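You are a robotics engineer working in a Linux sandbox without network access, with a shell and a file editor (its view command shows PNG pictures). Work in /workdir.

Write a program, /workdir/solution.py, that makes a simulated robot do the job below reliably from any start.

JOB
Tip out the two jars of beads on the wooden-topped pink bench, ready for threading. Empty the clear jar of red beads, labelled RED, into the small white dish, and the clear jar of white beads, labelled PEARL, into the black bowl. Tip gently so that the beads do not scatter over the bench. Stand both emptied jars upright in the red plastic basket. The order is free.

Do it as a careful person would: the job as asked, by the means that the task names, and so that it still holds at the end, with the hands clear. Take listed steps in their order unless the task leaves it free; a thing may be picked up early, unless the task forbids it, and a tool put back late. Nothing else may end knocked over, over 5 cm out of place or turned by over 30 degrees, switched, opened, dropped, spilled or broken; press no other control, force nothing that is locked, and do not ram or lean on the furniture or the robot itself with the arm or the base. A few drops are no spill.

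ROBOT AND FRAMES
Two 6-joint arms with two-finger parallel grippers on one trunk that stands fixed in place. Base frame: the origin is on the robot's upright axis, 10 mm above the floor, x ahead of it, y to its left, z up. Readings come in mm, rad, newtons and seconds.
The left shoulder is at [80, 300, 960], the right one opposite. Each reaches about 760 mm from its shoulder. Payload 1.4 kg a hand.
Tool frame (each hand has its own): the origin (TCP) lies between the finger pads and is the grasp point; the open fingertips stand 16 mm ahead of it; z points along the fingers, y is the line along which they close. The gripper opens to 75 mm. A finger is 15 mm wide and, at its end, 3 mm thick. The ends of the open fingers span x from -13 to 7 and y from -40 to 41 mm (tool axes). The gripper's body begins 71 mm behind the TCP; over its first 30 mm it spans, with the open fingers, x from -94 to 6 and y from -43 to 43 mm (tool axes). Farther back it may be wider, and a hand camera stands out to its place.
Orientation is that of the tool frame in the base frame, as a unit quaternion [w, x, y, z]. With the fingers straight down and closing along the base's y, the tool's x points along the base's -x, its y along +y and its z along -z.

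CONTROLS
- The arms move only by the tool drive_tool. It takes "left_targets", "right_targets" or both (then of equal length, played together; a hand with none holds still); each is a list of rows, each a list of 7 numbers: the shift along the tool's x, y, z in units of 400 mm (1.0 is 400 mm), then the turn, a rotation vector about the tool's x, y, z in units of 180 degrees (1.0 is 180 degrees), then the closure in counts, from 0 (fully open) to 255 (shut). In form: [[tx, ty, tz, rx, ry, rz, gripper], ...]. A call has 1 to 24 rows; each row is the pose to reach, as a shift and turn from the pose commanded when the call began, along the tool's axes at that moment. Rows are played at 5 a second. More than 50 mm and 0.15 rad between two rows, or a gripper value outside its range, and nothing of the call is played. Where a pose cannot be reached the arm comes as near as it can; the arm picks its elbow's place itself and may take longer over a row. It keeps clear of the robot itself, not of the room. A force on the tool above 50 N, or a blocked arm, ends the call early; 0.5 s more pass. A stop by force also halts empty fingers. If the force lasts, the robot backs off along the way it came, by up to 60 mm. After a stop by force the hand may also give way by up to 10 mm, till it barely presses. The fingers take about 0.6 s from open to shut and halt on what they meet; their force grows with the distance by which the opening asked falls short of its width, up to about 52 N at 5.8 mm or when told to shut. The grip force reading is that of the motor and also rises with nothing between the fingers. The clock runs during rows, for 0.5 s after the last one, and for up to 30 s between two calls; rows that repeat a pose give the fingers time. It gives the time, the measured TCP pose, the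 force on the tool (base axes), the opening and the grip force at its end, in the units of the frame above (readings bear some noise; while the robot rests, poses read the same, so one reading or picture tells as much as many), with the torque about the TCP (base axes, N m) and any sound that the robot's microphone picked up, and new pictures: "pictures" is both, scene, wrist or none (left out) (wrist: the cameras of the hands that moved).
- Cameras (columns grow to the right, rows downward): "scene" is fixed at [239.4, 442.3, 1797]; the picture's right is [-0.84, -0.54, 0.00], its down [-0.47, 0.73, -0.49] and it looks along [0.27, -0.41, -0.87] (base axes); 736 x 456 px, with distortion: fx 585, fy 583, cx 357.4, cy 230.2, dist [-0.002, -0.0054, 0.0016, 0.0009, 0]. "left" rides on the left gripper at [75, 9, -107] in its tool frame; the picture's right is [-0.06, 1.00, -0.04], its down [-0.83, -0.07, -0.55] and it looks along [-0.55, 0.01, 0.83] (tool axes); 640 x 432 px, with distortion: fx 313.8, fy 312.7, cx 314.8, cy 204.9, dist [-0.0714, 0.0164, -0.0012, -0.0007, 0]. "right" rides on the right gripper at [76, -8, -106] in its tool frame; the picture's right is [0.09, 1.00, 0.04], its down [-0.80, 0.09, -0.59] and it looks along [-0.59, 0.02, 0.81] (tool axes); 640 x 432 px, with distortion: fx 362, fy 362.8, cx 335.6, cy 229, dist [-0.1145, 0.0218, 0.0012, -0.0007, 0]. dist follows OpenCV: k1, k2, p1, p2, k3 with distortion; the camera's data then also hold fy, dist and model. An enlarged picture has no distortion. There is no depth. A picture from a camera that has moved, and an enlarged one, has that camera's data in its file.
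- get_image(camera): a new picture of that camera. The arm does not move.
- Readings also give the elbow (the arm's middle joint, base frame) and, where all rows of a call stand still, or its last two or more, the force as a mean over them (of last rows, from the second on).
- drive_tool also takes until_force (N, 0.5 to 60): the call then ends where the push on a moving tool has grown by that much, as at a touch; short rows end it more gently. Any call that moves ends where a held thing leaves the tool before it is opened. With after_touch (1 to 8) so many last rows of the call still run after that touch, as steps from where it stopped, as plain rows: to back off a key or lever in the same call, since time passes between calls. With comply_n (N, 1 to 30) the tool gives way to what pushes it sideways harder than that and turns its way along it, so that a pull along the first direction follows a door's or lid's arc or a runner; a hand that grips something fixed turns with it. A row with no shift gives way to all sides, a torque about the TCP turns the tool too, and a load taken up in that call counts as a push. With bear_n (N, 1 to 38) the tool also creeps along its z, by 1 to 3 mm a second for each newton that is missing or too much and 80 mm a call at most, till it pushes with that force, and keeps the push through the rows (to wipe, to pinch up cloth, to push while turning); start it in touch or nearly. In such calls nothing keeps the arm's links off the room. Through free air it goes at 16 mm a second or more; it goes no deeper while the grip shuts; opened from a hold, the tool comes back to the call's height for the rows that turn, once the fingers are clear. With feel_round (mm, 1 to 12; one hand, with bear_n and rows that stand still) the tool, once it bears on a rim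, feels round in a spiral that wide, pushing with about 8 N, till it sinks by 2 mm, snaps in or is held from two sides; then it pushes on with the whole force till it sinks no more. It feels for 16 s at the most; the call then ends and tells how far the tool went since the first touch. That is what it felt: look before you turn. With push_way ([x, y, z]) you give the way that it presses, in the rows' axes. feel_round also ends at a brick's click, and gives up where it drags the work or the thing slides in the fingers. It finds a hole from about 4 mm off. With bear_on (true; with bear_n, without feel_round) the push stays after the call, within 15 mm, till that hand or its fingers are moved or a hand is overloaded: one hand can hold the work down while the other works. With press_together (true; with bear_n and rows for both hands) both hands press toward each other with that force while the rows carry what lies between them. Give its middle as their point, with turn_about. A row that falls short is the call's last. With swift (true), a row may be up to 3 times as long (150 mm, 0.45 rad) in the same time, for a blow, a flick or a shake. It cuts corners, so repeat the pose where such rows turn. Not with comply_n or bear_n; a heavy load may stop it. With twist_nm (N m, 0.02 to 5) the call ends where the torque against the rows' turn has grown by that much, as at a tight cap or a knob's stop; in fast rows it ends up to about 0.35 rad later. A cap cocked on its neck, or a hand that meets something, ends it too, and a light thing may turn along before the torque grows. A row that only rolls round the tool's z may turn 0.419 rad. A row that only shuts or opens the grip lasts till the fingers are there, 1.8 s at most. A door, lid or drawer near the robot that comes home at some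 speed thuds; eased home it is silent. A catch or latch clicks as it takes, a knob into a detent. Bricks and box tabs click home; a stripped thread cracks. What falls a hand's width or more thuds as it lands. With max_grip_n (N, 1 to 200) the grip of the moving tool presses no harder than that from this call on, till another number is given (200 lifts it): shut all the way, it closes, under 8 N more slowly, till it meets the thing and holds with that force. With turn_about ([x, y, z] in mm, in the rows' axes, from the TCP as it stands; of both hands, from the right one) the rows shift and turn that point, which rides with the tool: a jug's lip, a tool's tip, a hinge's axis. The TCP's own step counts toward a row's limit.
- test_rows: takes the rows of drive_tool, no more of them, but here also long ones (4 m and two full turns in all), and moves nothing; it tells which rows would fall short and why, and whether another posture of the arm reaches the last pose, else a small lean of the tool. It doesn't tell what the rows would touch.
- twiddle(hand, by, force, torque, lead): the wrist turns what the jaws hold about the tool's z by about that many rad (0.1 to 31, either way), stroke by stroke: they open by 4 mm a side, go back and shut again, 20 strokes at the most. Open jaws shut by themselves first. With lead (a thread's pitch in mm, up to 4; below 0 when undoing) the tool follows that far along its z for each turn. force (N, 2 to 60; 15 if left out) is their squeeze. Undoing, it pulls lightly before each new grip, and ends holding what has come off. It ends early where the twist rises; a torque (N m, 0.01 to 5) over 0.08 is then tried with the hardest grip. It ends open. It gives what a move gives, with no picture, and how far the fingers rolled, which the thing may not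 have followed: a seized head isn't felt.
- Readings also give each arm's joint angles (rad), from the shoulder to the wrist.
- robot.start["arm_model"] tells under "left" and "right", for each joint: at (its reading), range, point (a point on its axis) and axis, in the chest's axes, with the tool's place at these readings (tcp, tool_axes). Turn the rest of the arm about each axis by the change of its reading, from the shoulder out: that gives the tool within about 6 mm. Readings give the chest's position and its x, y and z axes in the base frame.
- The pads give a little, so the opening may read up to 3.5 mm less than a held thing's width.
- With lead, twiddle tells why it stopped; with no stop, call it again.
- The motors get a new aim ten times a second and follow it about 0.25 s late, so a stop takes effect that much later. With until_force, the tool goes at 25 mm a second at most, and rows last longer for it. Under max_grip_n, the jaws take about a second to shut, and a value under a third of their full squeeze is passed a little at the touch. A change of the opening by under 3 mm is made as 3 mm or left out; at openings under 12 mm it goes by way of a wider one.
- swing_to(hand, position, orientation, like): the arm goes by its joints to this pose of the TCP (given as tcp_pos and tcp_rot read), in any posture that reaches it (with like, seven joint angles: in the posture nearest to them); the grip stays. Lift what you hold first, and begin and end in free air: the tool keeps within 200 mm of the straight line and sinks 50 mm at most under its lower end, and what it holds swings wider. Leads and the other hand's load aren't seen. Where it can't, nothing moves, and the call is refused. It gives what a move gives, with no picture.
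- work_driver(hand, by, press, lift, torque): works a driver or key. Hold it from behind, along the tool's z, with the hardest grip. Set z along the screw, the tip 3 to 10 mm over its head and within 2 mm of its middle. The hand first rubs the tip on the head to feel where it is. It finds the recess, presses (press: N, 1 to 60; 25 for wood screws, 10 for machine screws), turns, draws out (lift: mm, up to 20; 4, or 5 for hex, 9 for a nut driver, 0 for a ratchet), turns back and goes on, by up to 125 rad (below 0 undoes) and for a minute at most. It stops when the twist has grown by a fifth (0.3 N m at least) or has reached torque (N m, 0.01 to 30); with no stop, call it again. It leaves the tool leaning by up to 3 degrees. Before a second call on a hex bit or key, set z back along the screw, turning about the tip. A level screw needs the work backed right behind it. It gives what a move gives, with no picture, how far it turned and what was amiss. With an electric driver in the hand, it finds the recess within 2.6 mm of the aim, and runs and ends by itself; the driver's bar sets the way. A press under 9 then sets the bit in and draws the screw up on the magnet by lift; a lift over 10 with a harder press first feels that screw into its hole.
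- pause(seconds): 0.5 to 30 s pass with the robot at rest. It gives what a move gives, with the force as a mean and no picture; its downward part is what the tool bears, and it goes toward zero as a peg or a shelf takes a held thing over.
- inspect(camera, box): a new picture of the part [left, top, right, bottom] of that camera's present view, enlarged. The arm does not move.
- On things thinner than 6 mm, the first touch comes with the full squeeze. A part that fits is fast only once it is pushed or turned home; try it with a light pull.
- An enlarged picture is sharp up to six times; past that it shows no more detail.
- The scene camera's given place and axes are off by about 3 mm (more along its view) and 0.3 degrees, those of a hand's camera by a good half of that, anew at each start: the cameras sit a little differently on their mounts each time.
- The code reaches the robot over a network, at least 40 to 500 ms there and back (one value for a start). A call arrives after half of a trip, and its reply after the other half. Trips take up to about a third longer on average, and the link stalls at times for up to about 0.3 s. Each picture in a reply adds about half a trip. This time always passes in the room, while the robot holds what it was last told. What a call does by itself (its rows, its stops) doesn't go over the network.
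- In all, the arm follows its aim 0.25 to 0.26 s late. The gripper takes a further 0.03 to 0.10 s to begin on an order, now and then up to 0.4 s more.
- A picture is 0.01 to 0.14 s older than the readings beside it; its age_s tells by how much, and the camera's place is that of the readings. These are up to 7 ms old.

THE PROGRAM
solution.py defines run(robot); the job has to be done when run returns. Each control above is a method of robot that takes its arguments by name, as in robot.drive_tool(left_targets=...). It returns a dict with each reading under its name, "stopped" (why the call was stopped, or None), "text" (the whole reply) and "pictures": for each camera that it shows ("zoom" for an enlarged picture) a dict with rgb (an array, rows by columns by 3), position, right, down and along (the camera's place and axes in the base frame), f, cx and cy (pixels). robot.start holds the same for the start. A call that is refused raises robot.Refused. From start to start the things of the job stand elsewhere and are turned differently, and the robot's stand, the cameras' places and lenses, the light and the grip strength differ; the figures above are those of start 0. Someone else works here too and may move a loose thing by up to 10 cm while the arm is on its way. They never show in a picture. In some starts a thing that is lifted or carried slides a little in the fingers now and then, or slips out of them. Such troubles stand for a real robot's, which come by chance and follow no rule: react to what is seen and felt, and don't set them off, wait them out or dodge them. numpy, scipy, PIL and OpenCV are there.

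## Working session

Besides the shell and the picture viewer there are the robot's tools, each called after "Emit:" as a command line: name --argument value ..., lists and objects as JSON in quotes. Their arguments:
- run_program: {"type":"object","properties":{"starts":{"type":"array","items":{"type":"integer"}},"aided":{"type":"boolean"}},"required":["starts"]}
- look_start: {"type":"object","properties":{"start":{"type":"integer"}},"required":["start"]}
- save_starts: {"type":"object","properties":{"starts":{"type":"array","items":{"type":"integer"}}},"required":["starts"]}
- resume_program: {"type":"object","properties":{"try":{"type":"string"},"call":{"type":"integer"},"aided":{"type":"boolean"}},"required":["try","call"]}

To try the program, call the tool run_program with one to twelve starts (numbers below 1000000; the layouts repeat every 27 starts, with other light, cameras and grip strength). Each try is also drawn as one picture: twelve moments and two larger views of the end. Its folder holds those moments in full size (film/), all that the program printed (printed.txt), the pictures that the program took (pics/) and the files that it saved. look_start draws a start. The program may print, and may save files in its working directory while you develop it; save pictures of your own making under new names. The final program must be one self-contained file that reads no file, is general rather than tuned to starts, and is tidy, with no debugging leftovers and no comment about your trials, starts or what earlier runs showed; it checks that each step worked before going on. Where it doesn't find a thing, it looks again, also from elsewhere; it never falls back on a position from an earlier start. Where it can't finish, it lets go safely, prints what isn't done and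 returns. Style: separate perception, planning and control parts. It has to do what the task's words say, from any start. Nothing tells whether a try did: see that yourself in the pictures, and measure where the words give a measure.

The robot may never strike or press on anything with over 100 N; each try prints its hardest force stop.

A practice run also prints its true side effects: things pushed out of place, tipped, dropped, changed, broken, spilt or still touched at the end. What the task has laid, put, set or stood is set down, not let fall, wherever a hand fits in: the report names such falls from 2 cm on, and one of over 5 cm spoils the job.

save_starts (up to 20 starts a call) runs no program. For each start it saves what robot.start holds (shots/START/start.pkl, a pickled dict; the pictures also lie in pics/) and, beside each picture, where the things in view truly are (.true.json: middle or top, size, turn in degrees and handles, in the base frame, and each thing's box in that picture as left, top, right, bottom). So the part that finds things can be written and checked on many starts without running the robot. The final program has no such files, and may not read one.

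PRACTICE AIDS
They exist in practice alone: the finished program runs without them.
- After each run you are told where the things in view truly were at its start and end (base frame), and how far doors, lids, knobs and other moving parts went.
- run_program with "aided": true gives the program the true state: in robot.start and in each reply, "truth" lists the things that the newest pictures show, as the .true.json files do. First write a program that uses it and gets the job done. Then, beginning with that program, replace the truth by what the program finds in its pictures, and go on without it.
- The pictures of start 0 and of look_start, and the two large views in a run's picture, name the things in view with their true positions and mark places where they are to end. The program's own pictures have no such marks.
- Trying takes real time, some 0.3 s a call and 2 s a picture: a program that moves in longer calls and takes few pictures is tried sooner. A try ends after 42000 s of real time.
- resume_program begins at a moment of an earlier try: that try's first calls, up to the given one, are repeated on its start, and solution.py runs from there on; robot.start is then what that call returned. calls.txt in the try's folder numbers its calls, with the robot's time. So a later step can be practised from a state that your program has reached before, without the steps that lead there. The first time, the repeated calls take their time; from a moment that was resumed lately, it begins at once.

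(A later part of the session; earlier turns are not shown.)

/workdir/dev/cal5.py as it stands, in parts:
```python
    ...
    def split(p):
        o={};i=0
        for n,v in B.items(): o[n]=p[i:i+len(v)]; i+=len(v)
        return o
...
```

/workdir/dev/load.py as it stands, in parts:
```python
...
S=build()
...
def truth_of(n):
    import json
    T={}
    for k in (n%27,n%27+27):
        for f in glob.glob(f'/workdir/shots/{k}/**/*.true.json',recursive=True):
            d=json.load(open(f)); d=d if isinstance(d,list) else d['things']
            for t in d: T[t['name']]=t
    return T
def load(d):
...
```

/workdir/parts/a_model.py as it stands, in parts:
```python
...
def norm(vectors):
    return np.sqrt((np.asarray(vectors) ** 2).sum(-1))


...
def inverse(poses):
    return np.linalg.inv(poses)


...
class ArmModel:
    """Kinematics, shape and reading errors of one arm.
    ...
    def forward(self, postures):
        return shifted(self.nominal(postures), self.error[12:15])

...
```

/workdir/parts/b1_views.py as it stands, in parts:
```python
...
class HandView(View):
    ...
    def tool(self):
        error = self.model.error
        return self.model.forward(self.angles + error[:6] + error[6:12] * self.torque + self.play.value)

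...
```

```bash
cd /workdir
cat dev/load.py; cat > dev/moves.py <<'E'
import pickle,sys,numpy as np
np.set_printoptions(suppress=True,precision=1,linewidth=200)
for d in sys.argv[1:]:
    try: log=pickle.load(open(d+'/log.pkl','rb'))
    except Exception: continue
    print('==',d); last={}
    for i,(n,k,r) in enumerate(log):
        if not r.get('pictures'): continue
        held=min(r.get('left_opening',75),r.get('right_opening',75))
        for t in r.get('truth') or []:
            p=t.get('middle')
            if p is None or 'drawer' in t['name']: continue
            p=np.array(p); nm=t['name']
            if nm in last and np.linalg.norm(p-last[nm][1])>1.5:
                closed=any(min(x[2].get('left_opening',75),x[2].get('right_opening',75))<73 for x in log[last[nm][0]:i+1])
                near=min(np.linalg.norm(np.array(x[2][h+'_tcp_pos'])-q) for x in log[max(0,last[nm][0]-3):i+1] for h in('left','right') if h+'_tcp_pos' in x[2] for q in(p,last[nm][1]))
                if not('jar' in nm and closed and near<75): print('  ',nm,'calls',last[nm][0],i,p-last[nm][1],'near',round(near))
            last[nm]=(i,p)
E
python3 - <<'E'
import pickle
log=pickle.load(open('/workdir/runs/010_start109/log.pkl','rb'))
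for n,k,r in log[40:46]: print(n,list(r.keys()))
print(log[43][2].get('truth')[:3])
E
python3 dev/moves.py runs/009_* runs/010_*
```

```text
import pickle,sys,glob,numpy as np,cv2,importlib,time,re
sys.path.insert(0,'/workdir')
np.set_printoptions(suppress=True,linewidth=220,precision=2)
import types
def build(*names):
    S=types.ModuleType('S'); sys.modules['S']=S; S.say=print
    for f in sorted(glob.glob('/workdir/parts/*.py')): exec(compile(open(f).read(),f,'exec'),S.__dict__)
    return S
S=build()
SURVEYS=sorted(glob.glob('/workdir/runs/00[78]_start*'),key=lambda s:int(s.split('start')[1]))
NAMES={'red jar':'red bead jar','pearl jar':'pearl bead jar','dish':'bead dish','bowl':'tint bowl','basket':'plastic basket'}
def truth_of(n):
    import json
    T={}
    for k in (n%27,n%27+27):
        for f in glob.glob(f'/workdir/shots/{k}/**/*.true.json',recursive=True):
            d=json.load(open(f)); d=d if isinstance(d,list) else d['things']
            for t in d: T[t['name']]=t
    return T
def load(d):
    if isinstance(d,int): d=[s for s in SURVEYS if s.endswith('start%d'%d)][0]
    log=pickle.load(open(d+'/log.pkl','rb')); st=log[0][2]
    models={h:S.ArmModel(st,h) for h in S.HANDS}; T=truth_of(int(d.split('start')[-1].strip('/'))); hv=[]; sc=[]; zo=[]
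    for n,k,r in log:
        for t in r.get('truth',[]): T.setdefault(t['name'],t)
        if n=='start': continue
        for c,p in r.get('pictures',{}).items():
            if c=='scene': sc.append(p)
            elif c=='zoom': zo.append(p)
            elif 'state' in p: hv.append(p)
    return types.SimpleNamespace(models=models,truth=T,hand=hv,scene=sc,zoom=zo,start=st,log=log,name=d.split('/')[-1])
def mont(ims,cols,f='/workdir/dev/v.png',scale=1):
    h=max(i.shape[0] for i in ims); w=max(i.shape[1] for i in ims); rows=-(-len(ims)//cols); M=np.zeros((rows*h,cols*w,3),np.uint8)
    for k,i in enumerate(ims):
        if i.ndim==2: i=np.dstack([i]*3)
        M[k//cols*h:k//cols*h+i.shape[0],k%cols*w:k%cols*w+i.shape[1]]=i
    if scale!=1: M=cv2.resize(M,None,fx=scale,fy=scale,interpolation=cv2.INTER_AREA)
    cv2.imwrite(f,M[...,::-1])
drive_tool ['stopped', 'text', 't', 'left_tcp_pos', 'left_tcp_rot', 'left_wrist_force', 'left_wrist_torque', 'left_opening', 'left_grasp_force', 'left_joint angles', 'left_elbow', 'right_tcp_pos', 'right_tcp_rot', 'right_wrist_force', 'right_wrist_torque', 'right_opening', 'right_grasp_force', 'right_joint angles', 'right_elbow', "right joints allow a turn about the tool's z of", 'chest position', 'chest axes', 'truth', 'pictures', 'want']
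drive_tool ['stopped', 'text', 't', 'left_tcp_pos', 'left_tcp_rot', 'left_wrist_force', 'left_wrist_torque', 'left_opening', 'left_grasp_force', 'left_joint angles', 'left_elbow', 'right_tcp_pos', 'right_tcp_rot', 'right_wrist_force', 'right_wrist_torque', 'right_opening', 'right_grasp_force', 'right_joint angles', 'right_elbow', "left joints allow a turn about the tool's z of", 'chest position', 'chest axes', 'truth', 'pictures', 'want']
drive_tool ['stopped', 'text', 't', 'left_tcp_pos', 'left_tcp_rot', 'left_wrist_force', 'left_wrist_torque', 'left_opening', 'left_grasp_force', 'left_joint angles', 'left_elbow', 'right_tcp_pos', 'right_tcp_rot', 'right_wrist_force', 'right_wrist_torque', 'right_opening', 'right_grasp_force', 'right_joint angles', 'right_elbow', "left joints allow a turn about the tool's z of", 'chest position', 'chest axes', 'truth', 'pictures', 'want']
get_image ['stopped', 'text', 'taken', 'truth', 'pictures']
get_image ['stopped', 'text', 'taken', 'truth', 'pictures']
drive_tool ['stopped', 'text', 't', 'left_tcp_pos', 'left_tcp_rot', 'left_wrist_force', 'left_wrist_torque', 'left_opening', 'left_grasp_force', 'left_joint angles', 'left_elbow', 'right_tcp_pos', 'right_tcp_rot', 'right_wrist_force', 'right_wrist_torque', 'right_opening', 'right_grasp_force', 'right_joint angles', 'right_elbow', "left joints allow a turn about the tool's z of", 'chest position', 'chest axes', 'truth', 'pictures', 'want']
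[{'name': 'red bead jar', 'centre': [784.0, 110.0, 900.0], 'size': [72.0, 70.0, 100.0], 'yaw': 145.0, 'tilt': 0, 'foot_top_z': [850.0, 950.0]}, {'name': 'bead dish', 'centre': [373.0, 198.0, 870.0], 'size': [90.0, 88.0, 40.0], 'yaw': 110.0, 'tilt': 0, 'foot_top_z': [850.0, 890.0]}, {'name': 'narrow red basket', 'top': [406.0, -67.0, 854.0], 'size': [158.0, 248.0], 'yaw': -83.0}]
== runs/009_start0
== runs/010_start109
== runs/010_start111
== runs/010_start112
== runs/010_start114
== runs/010_start116
== runs/010_start118
== runs/010_start119
== runs/010_start121
```

```bash
cd /workdir && sed -i "s/t.get('middle')/t.get('centre')/" dev/moves.py && python3 dev/moves.py runs/009_* runs/010_*; python3 - <<'E'
import pickle
log=pickle.load(open('/workdir/runs/010_start114/log.pkl','rb'))
for n,k,r in log[-2:]: print(n,r['text'][-700:])
E
```

```text
== runs/009_start0
   empty spool calls 0 0 [ 28. -71.   0.] near 255
   empty spool calls 0 3 [-28.  71.   0.] near 255
   empty spool calls 3 3 [ 28. -71.   0.] near 255
   empty spool calls 3 4 [-28.  71.   0.] near 255
   empty spool calls 4 4 [ 28. -71.   0.] near 255
   empty spool calls 4 6 [-28.  71.   0.] near 255
   empty spool calls 6 6 [ 28. -71.   0.] near 372
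   empty spool calls 6 8 [-28.  71.   0.] near 372
   empty spool calls 8 8 [ 28. -71.   0.] near 372
   empty spool calls 8 11 [-28.  71.   0.] near 372
   empty spool calls 11 11 [ 28. -71.   0.] near 372
   empty spool calls 11 14 [-28.  71.   0.] near 372
   empty spool calls 14 14 [ 28. -71.   0.] near 372
   empty spool calls 14 16 [-28.  71.   0.] near 372
   empty spool calls 16 16 [ 28. -71.   0.] near 372
   empty spool calls 16 18 [-28.  71.   0.] near 372
   empty spool calls 18 18 [ 28. -71.   0.] near 372
   empty spool calls 18 20 [-28.  71.   0.] near 372
   empty spool calls 20 20 [ 28. -71.   0.] near 372
   empty spool calls 20 22 [-28.  71.   0.] near 372
   empty spool calls 22 22 [ 28. -71.   0.] near 372
   empty spool calls 22 32 [-28.  71.   0.] near 342
   empty spool calls 32 32 [ 28. -71.   0.] near 342
   empty spool calls 32 34 [-28.  71.   0.] near 342
   sequin packet calls 42 42 [ 7. -8. 78.] near 336
   sequin packet calls 42 43 [ -7.   8. -78.] near 336
   sequin packet calls 43 43 [ 7. -8. 78.] near 336
   sequin packet calls 43 45 [ -7.   8. -78.] near 336
   empty spool calls 58 58 [ 28. -71.   0.] near 375
   empty spool calls 58 59 [-28.  71.   0.] near 375
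   empty spool calls 59 59 [ 28. -71.   0.] near 375
   empty spool calls 59 61 [-28.  71.   0.] near 375
   empty spool calls 61 61 [ 28. -71.   0.] near 375
   empty spool calls 61 62 [-28.  71.   0.] near 375
   empty spool calls 62 62 [ 28. -71.   0.] near 375
   empty spool calls 62 67 [-28.  71.   0.] near 375
   empty spool calls 67 67 [ 28. -71.   0.] near 375
   empty spool calls 67 68 [-28.  71.   0.] near 375
   empty spool calls 68 68 [ 28. -71.   0.] near 375
   empty spool calls 68 71 [-28.  71.   0.] near 375
   empty spool calls 71 71 [ 28. -71.   0.] near 375
   empty spool calls 71 72 [-28.  71.   0.] near 375
   empty spool calls 72 72 [ 28. -71.   0.] near 375
   empty spool calls 72 75 [-28.  71.   0.] near 375
   empty spool calls 75 75 [ 28. -71.   0.] near 375
   empty spool calls 75 76 [-28.  71.   0.] near 375
   empty spool calls 76 76 [ 28. -71.   0.] near 375
   empty spool calls 76 78 [-28.  71.   0.] near 375
   red bead jar calls 82 85 [ 1. -1. -1.] near 43
   empty spool calls 85 85 [ 28. -71.   0.] near 375
   empty spool calls 85 86 [-28.  71.   0.] near 375
   empty spool calls 86 86 [ 28. -71.   0.] near 375
   sequin packet calls 88 88 [ 7. -8. 78.] near 259
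   sequin packet calls 88 89 [ -7.   8. -78.] near 259
   sequin packet calls 89 89 [ 7. -8. 78.] near 259
   sequin packet calls 89 91 [ -7.   8. -78.] near 259
   sequin packet calls 91 91 [ 7. -8. 78.] near 262
   empty spool calls 86 91 [-28.  71.   0.] near 375
   sequin packet calls 91 92 [ -7.   8. -78.] near 262
   sequin packet calls 92 92 [ 7. -8. 78.] near 262
   sequin packet calls 92 94 [ -7.   8. -78.] near 259
   sequin packet calls 94 94 [ 7. -8. 78.] near 259
   sequin packet calls 94 96 [ -7.   8. -78.] near 254
   sequin packet calls 96 96 [ 7. -8. 78.] near 254
   sequin packet calls 96 99 [ -7.   8. -78.] near 234
   sequin packet calls 99 99 [ 7. -8. 78.] near 234
   sequin packet calls 99 102 [ -7.   8. -78.] near 232
   sequin packet calls 102 102 [ 7. -8. 78.] near 232
   sequin packet calls 102 103 [ -7.   8. -78.] near 232
   sequin packet calls 103 103 [ 7. -8. 78.] near 232
   sequin packet calls 103 106 [ -7.   8. -78.] near 232
   empty spool calls 122 122 [ 28. -71.   0.] near 374
   empty spool calls 122 123 [-28.  71.   0.] near 374
   empty spool calls 123 123 [ 28. -71.   0.] near 374
   empty spool calls 123 125 [-28.  71.   0.] near 301
   empty spool calls 125 125 [ 28. -71.   0.] near 301
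   empty spool calls 125 126 [-28.  71.   0.] near 301
   empty spool calls 126 126 [ 28. -71.   0.] near 301
   empty spool calls 126 129 [-28.  71.   0.] near 265
   empty spool calls 129 129 [ 28. -71.   0.] near 265
   pearl bead jar calls 129 132 [ 1. -1. -1.] near 61
   empty spool calls 129 132 [-28.  71.   0.] near 264
   empty spool calls 132 132 [ 28. -71.   0.] near 264
   empty spool calls 132 133 [-28.  71.   0.] near 264
   empty spool calls 133 133 [ 28. -71.   0.] near 264
== runs/010_start109
   empty spool calls 13 13 [  4. -50.   0.] near 385
   empty spool calls 13 16 [-4. 50.  0.] near 385
   empty spool calls 16 16 [  4. -50.   0.] near 385
   empty spool calls 16 18 [-4. 50.  0.] near 385
   empty spool calls 18 18 [  4. -50.   0.] near 385
   empty spool calls 18 20 [-4. 50.  0.] near 385
   empty spool calls 22 22 [  4. -50.   0.] near 385
   empty spool calls 22 61 [-4. 50.  0.] near 385
   empty spool calls 61 61 [  4. -50.   0.] near 391
   empty spool calls 61 63 [-4. 50.  0.] near 391
   empty spool calls 63 63 [  4. -50.   0.] near 391
   empty spool calls 63 74 [-4. 50.  0.] near 391
   empty spool calls 74 74 [  4. -50.   0.] near 391
   empty spool calls 74 76 [-4. 50.  0.] near 391
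   empty spool calls 82 82 [  4. -50.   0.] near 391
   empty spool calls 82 83 [-4. 50.  0.] near 391
   empty spool calls 83 83 [  4. -50.   0.] near 391
   empty spool calls 83 90 [-4. 50.  0.] near 391
   empty spool calls 90 90 [  4. -50.   0.] near 391
   tint bowl calls 103 108 [-14.  -9.   0.] near 142
   red bead jar calls 119 121 [ 7. -3.  0.] near 39
   red bead jar calls 121 123 [12. -2.  0.] near 25
   empty spool calls 90 132 [-4. 50.  0.] near 391
   empty spool calls 178 178 [  4. -50.   0.] near 391
   empty spool calls 178 185 [-4. 50.  0.] near 391
   empty spool calls 185 185 [  4. -50.   0.] near 391
== runs/010_start111
   plastic basket calls 85 88 [ 5. -7.  0.] near 101
   red bead jar calls 88 92 [ 1. -2. -1.] near 55
   red bead jar calls 96 99 [-1.  3.  0.] near 41
   empty spool calls 142 142 [-61. -25.   0.] near 374
   empty spool calls 142 143 [61. 25.  0.] near 374
   empty spool calls 143 143 [-61. -25.   0.] near 374
   red bead jar calls 143 146 [6. 0. 0.] near 129
   plastic basket calls 143 146 [8. 0. 0.] near 80
   empty spool calls 143 146 [61. 25.  0.] near 357
   empty spool calls 146 146 [-61. -25.   0.] near 357
   pearl bead jar calls 146 149 [ 3.  2. -2.] near 29
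   empty spool calls 146 149 [61. 25.  0.] near 355
   empty spool calls 149 149 [-61. -25.   0.] near 355
   empty spool calls 149 150 [61. 25.  0.] near 355
   empty spool calls 150 150 [-61. -25.   0.] near 355
== runs/010_start112
   empty spool calls 0 0 [ -1. -50.   0.] near 173
   empty spool calls 0 3 [ 1. 50.  0.] near 173
   empty spool calls 3 3 [ -1. -50.   0.] near 173
   empty spool calls 3 4 [ 1. 50.  0.] near 173
   empty spool calls 4 4 [ -1. -50.   0.] near 173
   empty spool calls 4 7 [ 1. 50.  0.] near 173
   empty spool calls 7 7 [ -1. -50.   0.] near 322
   empty spool calls 7 9 [ 1. 50.  0.] near 322
   empty spool calls 9 9 [ -1. -50.   0.] near 322
   empty spool calls 9 11 [ 1. 50.  0.] near 322
   empty spool calls 11 11 [ -1. -50.   0.] near 322
   empty spool calls 11 13 [ 1. 50.  0.] near 322
   empty spool calls 13 13 [ -1. -50.   0.] near 322
   empty spool calls 13 15 [ 1. 50.  0.] near 322
   empty spool calls 15 15 [ -1. -50.   0.] near 322
   empty spool calls 15 17 [ 1. 50.  0.] near 322
   empty spool calls 17 17 [ -1. -50.   0.] near 322
   empty spool calls 17 19 [ 1. 50.  0.] near 322
   empty spool calls 19 19 [ -1. -50.   0.] near 322
   empty spool calls 19 21 [ 1. 50.  0.] near 322
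   empty spool calls 21 21 [ -1. -50.   0.] near 322
   empty spool calls 21 32 [ 1. 50.  0.] near 322
   empty spool calls 32 32 [ -1. -50.   0.] near 370
   empty spool calls 32 39 [ 1. 50.  0.] near 322
   empty spool calls 39 39 [ -1. -50.   0.] near 322
   empty spool calls 39 40 [ 1. 50.  0.] near 322
   empty spool calls 40 40 [ -1. -50.   0.] near 322
   empty spool calls 40 42 [ 1. 50.  0.] near 322
   empty spool calls 42 42 [ -1. -50.   0.] near 322
   empty spool calls 42 43 [ 1. 50.  0.] near 322
   empty spool calls 43 43 [ -1. -50.   0.] near 322
   empty spool calls 43 45 [ 1. 50.  0.] near 322
   empty spool calls 45 45 [ -1. -50.   0.] near 322
   empty spool calls 45 47 [ 1. 50.  0.] near 322
   empty spool calls 47 47 [ -1. -50.   0.] near 322
   empty spool calls 47 50 [ 1. 50.  0.] near 322
   empty spool calls 50 50 [ -1. -50.   0.] near 322
   empty spool calls 50 52 [ 1. 50.  0.] near 322
   empty spool calls 52 52 [ -1. -50.   0.] near 322
   empty spool calls 52 53 [ 1. 50.  0.] near 322
   empty spool calls 53 53 [ -1. -50.   0.] near 322
   empty spool calls 53 56 [ 1. 50.  0.] near 322
   empty spool calls 56 56 [ -1. -50.   0.] near 322
   empty spool calls 56 57 [ 1. 50.  0.] near 322
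   empty spool calls 57 57 [ -1. -50.   0.] near 322
   empty spool calls 57 59 [ 1. 50.  0.] near 322
   empty spool calls 59 59 [ -1. -50.   0.] near 322
   empty spool calls 59 60 [ 1. 50.  0.] near 322
   empty spool calls 60 60 [ -1. -50.   0.] near 322
   empty spool calls 60 65 [ 1. 50.  0.] near 322
   empty spool calls 65 65 [ -1. -50.   0.] near 322
   empty spool calls 65 66 [ 1. 50.  0.] near 322
   empty spool calls 66 66 [ -1. -50.   0.] near 322
   empty spool calls 66 69 [ 1. 50.  0.] near 322
   empty spool calls 69 69 [ -1. -50.   0.] near 322
   empty spool calls 69 70 [ 1. 50.  0.] near 322
   empty spool calls 70 70 [ -1. -50.   0.] near 322
   empty spool calls 70 73 [ 1. 50.  0.] near 322
   empty spool calls 73 73 [ -1. -50.   0.] near 322
   empty spool calls 73 74 [ 1. 50.  0.] near 322
   empty spool calls 74 74 [ -1. -50.   0.] near 322
   empty spool calls 74 77 [ 1. 50.  0.] near 322
   empty spool calls 77 77 [ -1. -50.   0.] near 322
   empty spool calls 77 78 [ 1. 50.  0.] near 322
   empty spool calls 78 78 [ -1. -50.   0.] near 322
   empty spool calls 78 82 [ 1. 50.  0.] near 322
   empty spool calls 82 82 [ -1. -50.   0.] near 322
   empty spool calls 82 83 [ 1. 50.  0.] near 322
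   empty spool calls 83 83 [ -1. -50.   0.] near 322
   empty spool calls 83 86 [ 1. 50.  0.] near 322
   empty spool calls 86 86 [ -1. -50.   0.] near 322
   red bead jar calls 86 89 [ 5. -4. -3.] near 21
   empty spool calls 86 89 [ 1. 50.  0.] near 322
   empty spool calls 89 89 [ -1. -50.   0.] near 322
   empty spool calls 89 90 [ 1. 50.  0.] near 322
   empty spool calls 90 90 [ -1. -50.   0.] near 322
   empty spool calls 90 92 [ 1. 50.  0.] near 322
   empty spool calls 95 95 [ -1. -50.   0.] near 322
   empty spool calls 95 96 [ 1. 50.  0.] near 322
   empty spool calls 96 96 [ -1. -50.   0.] near 322
   empty spool calls 96 98 [ 1. 50.  0.] near 322
   empty spool calls 98 98 [ -1. -50.   0.] near 322
   empty spool calls 98 100 [ 1. 50.  0.] near 322
   empty spool calls 100 100 [ -1. -50.   0.] near 322
   empty spool calls 100 103 [ 1. 50.  0.] near 322
   empty spool calls 103 103 [ -1. -50.   0.] near 322
   empty spool calls 103 105 [ 1. 50.  0.] near 322
   empty spool calls 105 105 [ -1. -50.   0.] near 322
   empty spool calls 105 106 [ 1. 50.  0.] near 322
   empty spool calls 106 106 [ -1. -50.   0.] near 322
   empty spool calls 106 108 [ 1. 50.  0.] near 322
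   empty spool calls 108 108 [ -1. -50.   0.] near 322
   empty spool calls 108 109 [ 1. 50.  0.] near 322
   empty spool calls 109 109 [ -1. -50.   0.] near 322
   empty spool calls 109 111 [ 1. 50.  0.] near 322
   empty spool calls 111 111 [ -1. -50.   0.] near 322
   empty spool calls 111 112 [ 1. 50.  0.] near 322
   empty spool calls 112 112 [ -1. -50.   0.] near 322
   empty spool calls 112 117 [ 1. 50.  0.] near 322
   empty spool calls 117 117 [ -1. -50.   0.] near 322
   empty spool calls 117 118 [ 1. 50.  0.] near 322
   empty spool calls 118 118 [ -1. -50.   0.] near 322
   empty spool calls 118 121 [ 1. 50.  0.] near 322
   empty spool calls 121 121 [ -1. -50.   0.] near 322
   empty spool calls 121 122 [ 1. 50.  0.] near 322
   empty spool calls 122 122 [ -1. -50.   0.] near 322
   empty spool calls 122 124 [ 1. 50.  0.] near 322
   empty spool calls 124 124 [ -1. -50.   0.] near 322
   empty spool calls 124 125 [ 1. 50.  0.] near 322
   empty spool calls 125 125 [ -1. -50.   0.] near 322
   empty spool calls 125 128 [ 1. 50.  0.] near 322
   empty spool calls 128 128 [ -1. -50.   0.] near 322
   empty spool calls 128 129 [ 1. 50.  0.] near 322
   empty spool calls 129 129 [ -1. -50.   0.] near 322
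   empty spool calls 129 132 [ 1. 50.  0.] near 322
   empty spool calls 132 132 [ -1. -50.   0.] near 322
   pearl bead jar calls 132 135 [-3.  0. -2.] near 44
   empty spool calls 132 135 [ 1. 50.  0.] near 322
   empty spool calls 135 135 [ -1. -50.   0.] near 322
   empty spool calls 135 136 [ 1. 50.  0.] near 322
   empty spool calls 136 136 [ -1. -50.   0.] near 322
== runs/010_start114
   empty spool calls 0 0 [-48. -34.   0.] near 304
== runs/010_start116
   empty spool calls 0 0 [ 30. -65.   0.] near 335
   empty spool calls 0 3 [-30.  65.   0.] near 335
   empty spool calls 28 28 [ 30. -65.   0.] near 322
   empty spool calls 28 40 [-30.  65.   0.] near 322
   empty spool calls 79 79 [ 30. -65.   0.] near 386
   empty spool calls 79 80 [-30.  65.   0.] near 386
   empty spool calls 80 80 [ 30. -65.   0.] near 386
   empty spool calls 80 83 [-30.  65.   0.] near 362
   empty spool calls 83 83 [ 30. -65.   0.] near 362
   empty spool calls 83 86 [-30.  65.   0.] near 362
== runs/010_start118
   empty spool calls 0 0 [-21. -70.   0.] near 351
   empty spool calls 0 26 [21. 70.  0.] near 333
   empty spool calls 26 26 [-21. -70.   0.] near 333
   empty spool calls 26 108 [21. 70.  0.] near 333
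   red bead jar calls 112 115 [ 6. -5. -3.] near 33
   pearl bead jar calls 148 150 [3. 1. 0.] near 39
   pearl bead jar calls 150 153 [4. 1. 0.] near 33
   red bead jar calls 181 185 [ 5. -3.  0.] near 109
   plastic basket calls 186 189 [7. 2. 0.] near 90
   pearl bead jar calls 189 192 [-1.  0. -3.] near 25
== runs/010_start119
   pearl bead jar calls 83 86 [ 3. -3. -2.] near 26
   empty spool calls 146 153 [-26. -84.   0.] near 334
   empty spool calls 153 154 [26. 84.  0.] near 334
   empty spool calls 154 154 [-26. -84.   0.] near 334
   empty spool calls 154 157 [26. 84.  0.] near 306
   empty spool calls 157 157 [-26. -84.   0.] near 306
   red bead jar calls 157 160 [ 2. -1.  0.] near 31
   empty spool calls 157 160 [26. 84.  0.] near 306
   empty spool calls 160 160 [-26. -84.   0.] near 306
   empty spool calls 160 161 [26. 84.  0.] near 306
   empty spool calls 161 161 [-26. -84.   0.] near 306
== runs/010_start121
   empty spool calls 0 0 [ 35. -88.   0.] near 142
   empty spool calls 0 3 [-35.  88.   0.] near 142
   empty spool calls 3 3 [ 35. -88.   0.] near 142
   empty spool calls 3 4 [-35.  88.   0.] near 142
   empty spool calls 4 4 [ 35. -88.   0.] near 142
   empty spool calls 4 6 [-35.  88.   0.] near 142
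   empty spool calls 6 6 [ 35. -88.   0.] near 333
   empty spool calls 6 8 [-35.  88.   0.] near 333
   empty spool calls 8 8 [ 35. -88.   0.] near 333
   empty spool calls 8 10 [-35.  88.   0.] near 333
   empty spool calls 10 10 [ 35. -88.   0.] near 333
   empty spool calls 10 12 [-35.  88.   0.] near 333
   empty spool calls 12 12 [ 35. -88.   0.] near 333
   empty spool calls 12 15 [-35.  88.   0.] near 333
   empty spool calls 15 15 [ 35. -88.   0.] near 333
   empty spool calls 15 17 [-35.  88.   0.] near 333
   empty spool calls 17 17 [ 35. -88.   0.] near 333
   empty spool calls 17 19 [-35.  88.   0.] near 333
   empty spool calls 19 19 [ 35. -88.   0.] near 333
   empty spool calls 19 21 [-35.  88.   0.] near 333
   empty spool calls 21 21 [ 35. -88.   0.] near 333
   empty spool calls 21 28 [-35.  88.   0.] near 333
   empty spool calls 28 28 [ 35. -88.   0.] near 379
   empty spool calls 28 30 [-35.  88.   0.] near 379
   empty spool calls 39 39 [ 35. -88.   0.] near 332
   empty spool calls 39 40 [-35.  88.   0.] near 332
   empty spool calls 40 40 [ 35. -88.   0.] near 332
   empty spool calls 40 42 [-35.  88.   0.] near 332
   empty spool calls 53 53 [ 35. -88.   0.] near 332
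   empty spool calls 53 54 [-35.  88.   0.] near 332
   empty spool calls 54 54 [ 35. -88.   0.] near 332
   empty spool calls 54 57 [-35.  88.   0.] near 332
   empty spool calls 57 57 [ 35. -88.   0.] near 332
   empty spool calls 57 58 [-35.  88.   0.] near 332
   empty spool calls 58 58 [ 35. -88.   0.] near 332
   empty spool calls 58 60 [-35.  88.   0.] near 332
   empty spool calls 60 60 [ 35. -88.   0.] near 332
   empty spool calls 60 61 [-35.  88.   0.] near 332
   empty spool calls 61 61 [ 35. -88.   0.] near 332
   empty spool calls 61 66 [-35.  88.   0.] near 332
   empty spool calls 66 66 [ 35. -88.   0.] near 332
   empty spool calls 66 67 [-35.  88.   0.] near 332
   empty spool calls 67 67 [ 35. -88.   0.] near 332
   empty spool calls 67 70 [-35.  88.   0.] near 332
   empty spool calls 70 70 [ 35. -88.   0.] near 332
   empty spool calls 70 71 [-35.  88.   0.] near 332
   empty spool calls 71 71 [ 35. -88.   0.] near 332
   empty spool calls 71 74 [-35.  88.   0.] near 332
   empty spool calls 74 74 [ 35. -88.   0.] near 332
   empty spool calls 74 75 [-35.  88.   0.] near 332
   empty spool calls 75 75 [ 35. -88.   0.] near 332
   empty spool calls 75 78 [-35.  88.   0.] near 316
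   empty spool calls 78 78 [ 35. -88.   0.] near 316
   empty spool calls 78 79 [-35.  88.   0.] near 316
   empty spool calls 79 79 [ 35. -88.   0.] near 316
   empty spool calls 79 82 [-35.  88.   0.] near 286
   empty spool calls 82 82 [ 35. -88.   0.] near 286
   pearl bead jar calls 82 85 [  6. -17.  -6.] near 25
   plastic basket calls 82 85 [ 0. -2.  0.] near 96
   empty spool calls 82 85 [-35.  88.   0.] near 286
   empty spool calls 85 85 [ 35. -88.   0.] near 286
   empty spool calls 85 86 [-35.  88.   0.] near 286
   empty spool calls 86 86 [ 35. -88.   0.] near 286
   empty spool calls 86 89 [-35.  88.   0.] near 286
   empty spool calls 92 92 [ 35. -88.   0.] near 332
   empty spool calls 92 93 [-35.  88.   0.] near 332
   empty spool calls 93 93 [ 35. -88.   0.] near 332
   empty spool calls 93 95 [-35.  88.   0.] near 332
   empty spool calls 95 95 [ 35. -88.   0.] near 332
   empty spool calls 95 97 [-35.  88.   0.] near 332
   empty spool calls 97 97 [ 35. -88.   0.] near 332
   empty spool calls 97 100 [-35.  88.   0.] near 332
   empty spool calls 100 100 [ 35. -88.   0.] near 332
   empty spool calls 100 102 [-35.  88.   0.] near 332
   empty spool calls 102 102 [ 35. -88.   0.] near 332
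   empty spool calls 102 103 [-35.  88.   0.] near 332
   empty spool calls 103 103 [ 35. -88.   0.] near 332
   empty spool calls 103 105 [-35.  88.   0.] near 332
   red bead jar calls 109 112 [-4.  8. -1.] near 47
   pearl bead jar calls 157 160 [4. 3. 0.] near 176
   plastic basket calls 157 160 [7. 4. 0.] near 108
   red bead jar calls 160 163 [ 2.  3. -2.] near 46
drive_tool -0.895, 0.0, 1.995, 1.19, 1.571, 0.0]
left_elbow: [-125.8, 300.0, 1124.9]
right_tcp_pos: [234.5, -308.3, 1339.2]
right_tcp_rot: [-0.499, 0.591, -0.5, 0.391]
right_wrist_force: [1.7, 1.2, -2.3]
right_wrist_torque: [0.03, -0.03, -0.04]
right_opening: 75.0
right_grasp_force: 0.1
right_joint angles: [0.264, -0.747, 0.0, 1.365, 1.152, 1.63, -1.522]
right_elbow: [-94.2, -341.9, 1154.0]
right hand out of reach, approached as far as the arm can: row 13 (row 13: the arm can't take that pose from this posture; short by 32.0 mm and 0.07 rad)
right joints allow a turn about the tool's z of: [1.047, -0.175]
chest position: [-0.0, 0.1, 960.1]
chest axes: [[1.0, 0.0, 0.0], [0.0, 1.0, 0.0], [0.0, 0.0, 1.0]]
swing_to 
left_tcp_pos: [217.0, 300.0, 1098.5]
left_tcp_rot: [0.413, 0.001, 0.911, -0.001]
left_wrist_force: [0.4, 1.2, 2.3]
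left_wrist_torque: [0.03, 0.0, 0.0]
left_opening: 75.0
left_grasp_force: 0.1
left_joint angles: [0.002, -0.895, 0.0, 1.995, 1.19, 1.571, 0.0]
left_elbow: [-125.8, 300.0, 1124.9]
right_tcp_pos: [234.4, -306.7, 1339.3]
right_tcp_rot: [-0.5, 0.594, -0.496, 0.389]
right_wrist_force: [-0.3, -0.6, 0.6]
right_wrist_torque: [-0.04, 0.01, 0.12]
right_opening: 75.0
right_grasp_force: 0.0
right_joint angles: [0.264, -0.747, 0.0, 1.365, 1.15, 1.62, -1.525]
right_elbow: [-94.2, -340.9, 1153.9]
chest position: [-0.0, 0.1, 960.1]
chest axes: [[1.0, 0.0, 0.0], [0.0, 1.0, 0.0], [0.0, 0.0, 1.0]]
```

```bash
cd /workdir && sed -i "s/if p is None or 'drawer' in t\['name'\]: continue/if p is None or not any(w in t['name'] for w in('jar','bowl','dish','basket','spoon','bottle','tin','box','tube','winder','bangle set','lace roll')): continue/" dev/moves.py && cat > dev/held.py <<'E'
from load import *
def gauge(d):
    s=pickle.load(open(d+'/snap00.pkl','rb')); T=truth_of(int(d.split('start')[-1]))
    for c,p,tr in s['pics']:
        for t in tr or []: T[t['name']]=t
    return np.mean([np.r_[T[b]['centre'][:2],T[b]['foot_top_z'][0]]-[t for t in s['things'] if t[0]==a][0][1] for a,b in(('black bowl','tint bowl'),('white dish','bead dish'))],0)
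if __name__=='__main__':
  for d in sys.argv[1:]:
    st=pickle.load(open('/workdir/shots/0/start.pkl','rb')); g=gauge(d); print('==',d,g)
    for f in sorted(glob.glob(d+'/snap*.pkl')):
        s=pickle.load(open(f,'rb'))
        if not s['held']: continue
        m=S.ArmModel(st,s['hand']); m.error[:]=s['errors'][s['hand']]; tool=m.forward(s['postures'][s['hand']])
        J=tool@S.inverse(s['grasp']); c=J[:3,3]+50*J[:3,2]+g
        t=[t for _,_,tr in s['pics'] for t in tr or [] if t['name']==s['held'].split()[0].lower()+' bead jar']
        if not t: continue
        t=t[0]; print(f[-6:-4],s['where'][-2][:4],s['where'][-1][:4],(t['centre']-c)@J[:3,:3].round(3),'tilt %.0f true %s'%(np.degrees(np.arccos(J[2,2])),t['tilt']),end=' | ')
    print()
E
cd dev && sed -i 's/(t\[.centre.\]-c)@J\[:3,:3\].round(3)/((t["centre"]-c)@J[:3,:3]).round().astype(int)/' held.py && python3 held.py ../runs/009_* ../runs/010_start{109,111,112,115,116,118,119,120,121}
```

```text
== ../runs/009_start0 [8.   0.03 1.82]
03 work pick [-1 -1  0] tilt 0 true 0 | 04 trav look [-3  0 -3] tilt 33 true 33 | 05 pour look [ 2  0 -2] tilt 45 true 46 | 06 pour look [-1  0 -2] tilt 75 true 76 | 07 work pour [-2  0 -1] tilt 126 true 127 | 08 work pour [ 1  0 -3] tilt 45 true 46 | 09 trav look [-2 -2 -3] tilt 7 true 7 | 10 put_ look [-2  0 -3] tilt 0 true 1 | 11 work put_ [-2  0 -3] tilt 1 true 1 | 16 work pick [9 4 0] tilt 1 true 0 | 17 trav look [12  0  1] tilt 35 true 35 | 18 pour look [14 -2 -1] tilt 45 true 45 | 19 pour look [13 -1  0] tilt 74 true 75 | 20 work pour [12 -1  0] tilt 125 true 126 | 21 work pour [13 -3 -2] tilt 45 true 46 | 22 trav look [13 -2 -2] tilt 7 true 7 | 23 put_ look [13 -1 -1] tilt 1 true 1 | 24 work put_ [13 -1 -1] tilt 1 true 1 | 
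== ../runs/010_start109 [-9.61 -8.2   8.84]
03 work pick [ 6  1 -1] tilt 1 true 1 | 04 trav look [ 8 -3 -1] tilt 17 true 17 | 05 pour look [ 7  2 -2] tilt 45 true 45 | 06 pour look [ 7  1 -1] tilt 75 true 75 | 07 work pour [8 3 2] tilt 126 true 127 | 08 work pour [ 7  3 -3] tilt 45 true 45 | 09 trav look [ 3  2 -5] tilt 6 true 7 | 10 trav look [ 4  2 -6] tilt 6 true 7 | 11 put_ look [ 3  3 -6] tilt 0 true 1 | 12 work put_ [ 2  4 -4] tilt 2 true 1 | 17 work pick [-2  2  3] tilt 1 true 1 | 18 work put_ [-9  1  8] tilt 1 true 0 | 23 work pick [9 3 1] tilt 1 true 0 | 24 trav look [9 1 2] tilt 4 true 4 | 25 put_ look [9 1 1] tilt 0 true 1 | 26 work put_ [8 1 1] tilt 0 true 0 | 30 work pick [12  3 -1] tilt 1 true 1 | 31 trav look [14  3  0] tilt 25 true 25 | 32 pour look [17  0  1] tilt 45 true 45 | 33 pour look [17  0  3] tilt 75 true 75 | 34 work pour [14 -1  6] tilt 126 true 126 | 35 work pour [16  0  1] tilt 45 true 45 | 36 trav look [15  3 -1] tilt 40 true 40 | 37 put_ look [ 8  5 -5] tilt 0 true 1 | 38 work put_ [ 7  5 -3] tilt 1 true 1 | 
== ../runs/010_start111 [4.69 2.05 3.17]
04 work pick [-13  -1  -1] tilt 1 true 1 | 05 trav look [-15  -2 -11] tilt 25 true 26 | 06 pour look [-14   0 -12] tilt 45 true 46 | 07 pour look [-14  -1 -13] tilt 45 true 46 | 08 pour look [-14   0 -12] tilt 75 true 74 | 09 work pour [-15  -1 -11] tilt 125 true 125 | 10 work pour [-14   0 -13] tilt 45 true 45 | 11 trav look [-16  -1 -11] tilt 11 true 11 | 12 put_ look [-15  -1 -10] tilt 0 true 1 | 13 work put_ [-15   1  -9] tilt 2 true 3 | 14 put_ look [ -4  -3 -79] tilt 0 true 0 | 15 work put_ [-7 -2  6] tilt 1 true 0 | 20 work pick [-3  3  1] tilt 0 true 0 | 21 trav look [-6  0 -8] tilt 42 true 43 | 22 pour look [-3  0 -3] tilt 45 true 47 | 23 pour look [-5 -1 -7] tilt 75 true 77 | 24 work pour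 [-7  0 -6] tilt 126 true 126 | 25 work pour [-5  0 -6] tilt 45 true 45 | 26 trav look [-6  2 -9] tilt 5 true 4 | 27 put_ look [-3  2 -9] tilt 0 true 1 | 28 work put_ [-3  2 -8] tilt 3 true 4 | 
== ../runs/010_start112 [-1.2   6.37  0.35]
03 work pick [ 1  0 -1] tilt 0 true 1 | 04 trav look [ 0  1 -1] tilt 44 true 42 | 05 pour look [ 0 -1 -3] tilt 45 true 44 | 06 pour look [-1  0 -4] tilt 74 true 73 | 07 work pour [ 0  0 -4] tilt 125 true 124 | 08 work pour [ 0 -1 -3] tilt 45 true 44 | 09 trav look [0 1 0] tilt 27 true 23 | 10 put_ look [1 0 0] tilt 0 true 4 | 11 put_ look [2 0 0] tilt 0 true 5 | 12 work put_ [2 2 0] tilt 1 true 6 | 17 work pick [ 3 -1 -1] tilt 1 true 1 | 18 trav look [-1  3 -7] tilt 44 true 45 | 19 pour look [ 0  0 -8] tilt 45 true 46 | 20 pour look [ 1  1 -8] tilt 75 true 76 | 21 work pour [  1   1 -10] tilt 125 true 127 | 22 work pour [ 0  0 -7] tilt 45 true 46 | 23 trav look [ 0  1 -8] tilt 8 true 11 | 24 put_ look [ 1  2 -9] tilt 1 true 3 | 25 work put_ [ 2  5 -8] tilt 3 true 4 | 
== ../runs/010_start115 [-1.85  5.15  1.16]
03 work pick [-3  0 -1] tilt 1 true 1 | 04 trav look [-5  0 -7] tilt 30 true 31 | 05 pour look [-4  0 -6] tilt 45 true 46 | 06 pour look [-5 -1 -7] tilt 75 true 76 | 07 work pour [-4  0 -9] tilt 126 true 126 | 08 work pour [-3  0 -6] tilt 45 true 46 | 09 trav look [-3 -1 -8] tilt 10 true 9 | 10 put_ look [-2 -1 -8] tilt 0 true 3 | 11 work put_ [-3 -1 -6] tilt 3 true 6 | 16 work pick [ 2 -1  0] tilt 1 true 1 | 17 trav look [1 0 0] tilt 0 true 0 | 18 put_ look [2 0 2] tilt 1 true 1 | 19 work put_ [4 0 2] tilt 1 true 1 | 
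== ../runs/010_start116 [0.94 4.02 3.23]
03 work pick [ 0 -1  0] tilt 1 true 1 | 04 trav look [-1 -2 -7] tilt 26 true 26 | 05 pour look [ 1  0 -7] tilt 45 true 45 | 06 pour look [ 1  1 -6] tilt 75 true 76 | 07 work pour [ 2  1 -5] tilt 126 true 126 | 08 work pour [ 1  0 -7] tilt 45 true 46 | 09 trav look [-1 -2 -7] tilt 2 true 2 | 10 put_ look [ 1  0 -6] tilt 0 true 1 | 11 work put_ [ 1  2 -5] tilt 2 true 1 | 16 work pick [-2  3  0] tilt 0 true 0 | 17 trav look [-3  3 -1] tilt 44 true 46 | 18 pour look [-4 -3 -4] tilt 45 true 47 | 19 pour look [-5 -3 -4] tilt 75 true 77 | 20 work pour [-5 -4 -7] tilt 125 true 127 | 21 work pour [-4 -2 -4] tilt 45 true 47 | 22 trav look [ -7   3 -10] tilt 3 true 3 | 23 put_ look [-2  1 -8] tilt 0 true 1 | 24 work put_ [-2  1 -8] tilt 2 true 1 | 
== ../runs/010_start118 [2.82 0.41 4.46]
05 work pick [-3  1 -1] tilt 0 true 0 | 06 work put_ [-2  1  0] tilt 1 true 0 | 10 work pick [ 3 -1  1] tilt 0 true 0 | 11 trav look [ 1  0 -3] tilt 27 true 27 | 12 pour look [ 2  0 -4] tilt 45 true 46 | 13 pour look [ 3 -1 -3] tilt 75 true 76 | 14 work pour [ 2 -1 -2] tilt 126 true 126 | 15 work pour [ 3  0 -4] tilt 45 true 45 | 16 trav look [ 2 -7 -1] tilt 2 true 7 | 17 put_ look [ 4 -1  1] tilt 0 true 5 | 18 work put_ [5 0 5] tilt 1 true 6 | 24 work pick [-10  -1   2] tilt 0 true 1 | 25 work put_ [-10  -1   2] tilt 1 true 1 | 29 work pick [-8 -4  5] tilt 1 true 2 | 30 trav look [-13  -1   0] tilt 29 true 29 | 31 trav look [-12   0   0] tilt 31 true 31 | 32 pour look [-11   0  -2] tilt 45 true 46 | 33 pour look [-13   0  -4] tilt 75 true 73 | 34 work pour [-11   0  -5] tilt 126 true 124 | 35 work pour [-14   0  -3] tilt 45 true 44 | 36 trav look [-13   3  -3] tilt 44 true 41 | 37 put_ look [-13   2  -2] tilt 0 true 4 | 38 work put_ [-12   2  -1] tilt 1 true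 5 | 
== ../runs/010_start119 [ 1.2   0.97 -0.16]
03 work pick [-3  1 -1] tilt 0 true 0 | 04 trav look [-4 -2 -1] tilt 22 true 22 | 05 pour look [-6  1 -3] tilt 45 true 45 | 06 pour look [-8  2 -4] tilt 74 true 74 | 07 work pour [-7  1 -6] tilt 125 true 126 | 08 work pour [-6  1 -4] tilt 46 true 43 | 09 trav look [-4  0 -3] tilt 19 true 17 | 10 put_ look [-3  1 -2] tilt 0 true 4 | 11 work put_ [-3  0 -1] tilt 1 true 5 | 16 work pick [ 2 -1  3] tilt 1 true 0 | 17 work put_ [-4 -1  7] tilt 0 true 0 | 22 work pick [ 0 -1  2] tilt 0 true 0 | 23 trav look [-8  3  2] tilt 30 true 29 | 24 pour look [-9  3  0] tilt 45 true 45 | 25 pour look [-10   3  -3] tilt 75 true 75 | 26 work pour [-9  2 -7] tilt 126 true 126 | 27 work pour [-10   2  -1] tilt 45 true 45 | 28 trav look [-7 -2 -1] tilt 3 true 4 | 29 trav look [-7  0 -1] tilt 3 true 3 | 30 put_ look [-6  0  1] tilt 0 true 1 | 31 work put_ [-5  0  1] tilt 0 true 1 | 
== ../runs/010_start120 [-3.76  2.96  5.63]
03 work pick [-4  1  1] tilt 1 true 1 | 04 trav look [-5  1 -9] tilt 45 true 45 | 05 pour look [-4 -1 -8] tilt 45 true 45 | 06 pour look [-4 -1 -8] tilt 75 true 76 | 07 work pour [-4  0 -8] tilt 126 true 126 | 08 work pour [-3 -1 -9] tilt 45 true 45 | 09 trav look [-8 -3 -8] tilt 32 true 32 | 
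== ../runs/010_start121 [10.47  0.31 -0.58]
03 work pick [ 6 -2  0] tilt 0 true 1 | 04 trav look [-3 -1 -5] tilt 43 true 42 | 05 pour look [-1  1 -6] tilt 45 true 44 | 06 pour look [-1  1 -7] tilt 74 true 73 | 07 work pour [-1  1 -9] tilt 125 true 124 | 08 work pour [ 0  1 -7] tilt 45 true 44 | 09 trav look [ 2 -2 -6] tilt 20 true 15 | 10 put_ look [ 3 -4  4] tilt 0 true 12 | 11 work put_ [ 4 -2  5] tilt 0 true 13 | 16 work pick [-5 -2 -1] tilt 1 true 2 | 17 trav look [-6 -2 -1] tilt 4 true 4 | 18 put_ look [-5  0 -4] tilt 0 true 2 | 19 work put_ [-8  1 -2] tilt 1 true 3 | 25 work pick [-5  1  0] tilt 2 true 2 | 26 trav look [-7  1 -3] tilt 20 true 20 | 27 pour look [-7  1 -6] tilt 45 true 46 | 28 pour look [-8  0 -7] tilt 74 true 75 | 29 work pour [ -8   0 -12] tilt 125 true 126 | 30 work pour [-8  1 -6] tilt 45 true 46 | 31 trav look [-7  4 -6] tilt 39 true 38 | 32 put_ look [ -8   2 -11] tilt 1 true 1 | 33 work put_ [-8  1 -9] tilt 3 true 4 | 
```

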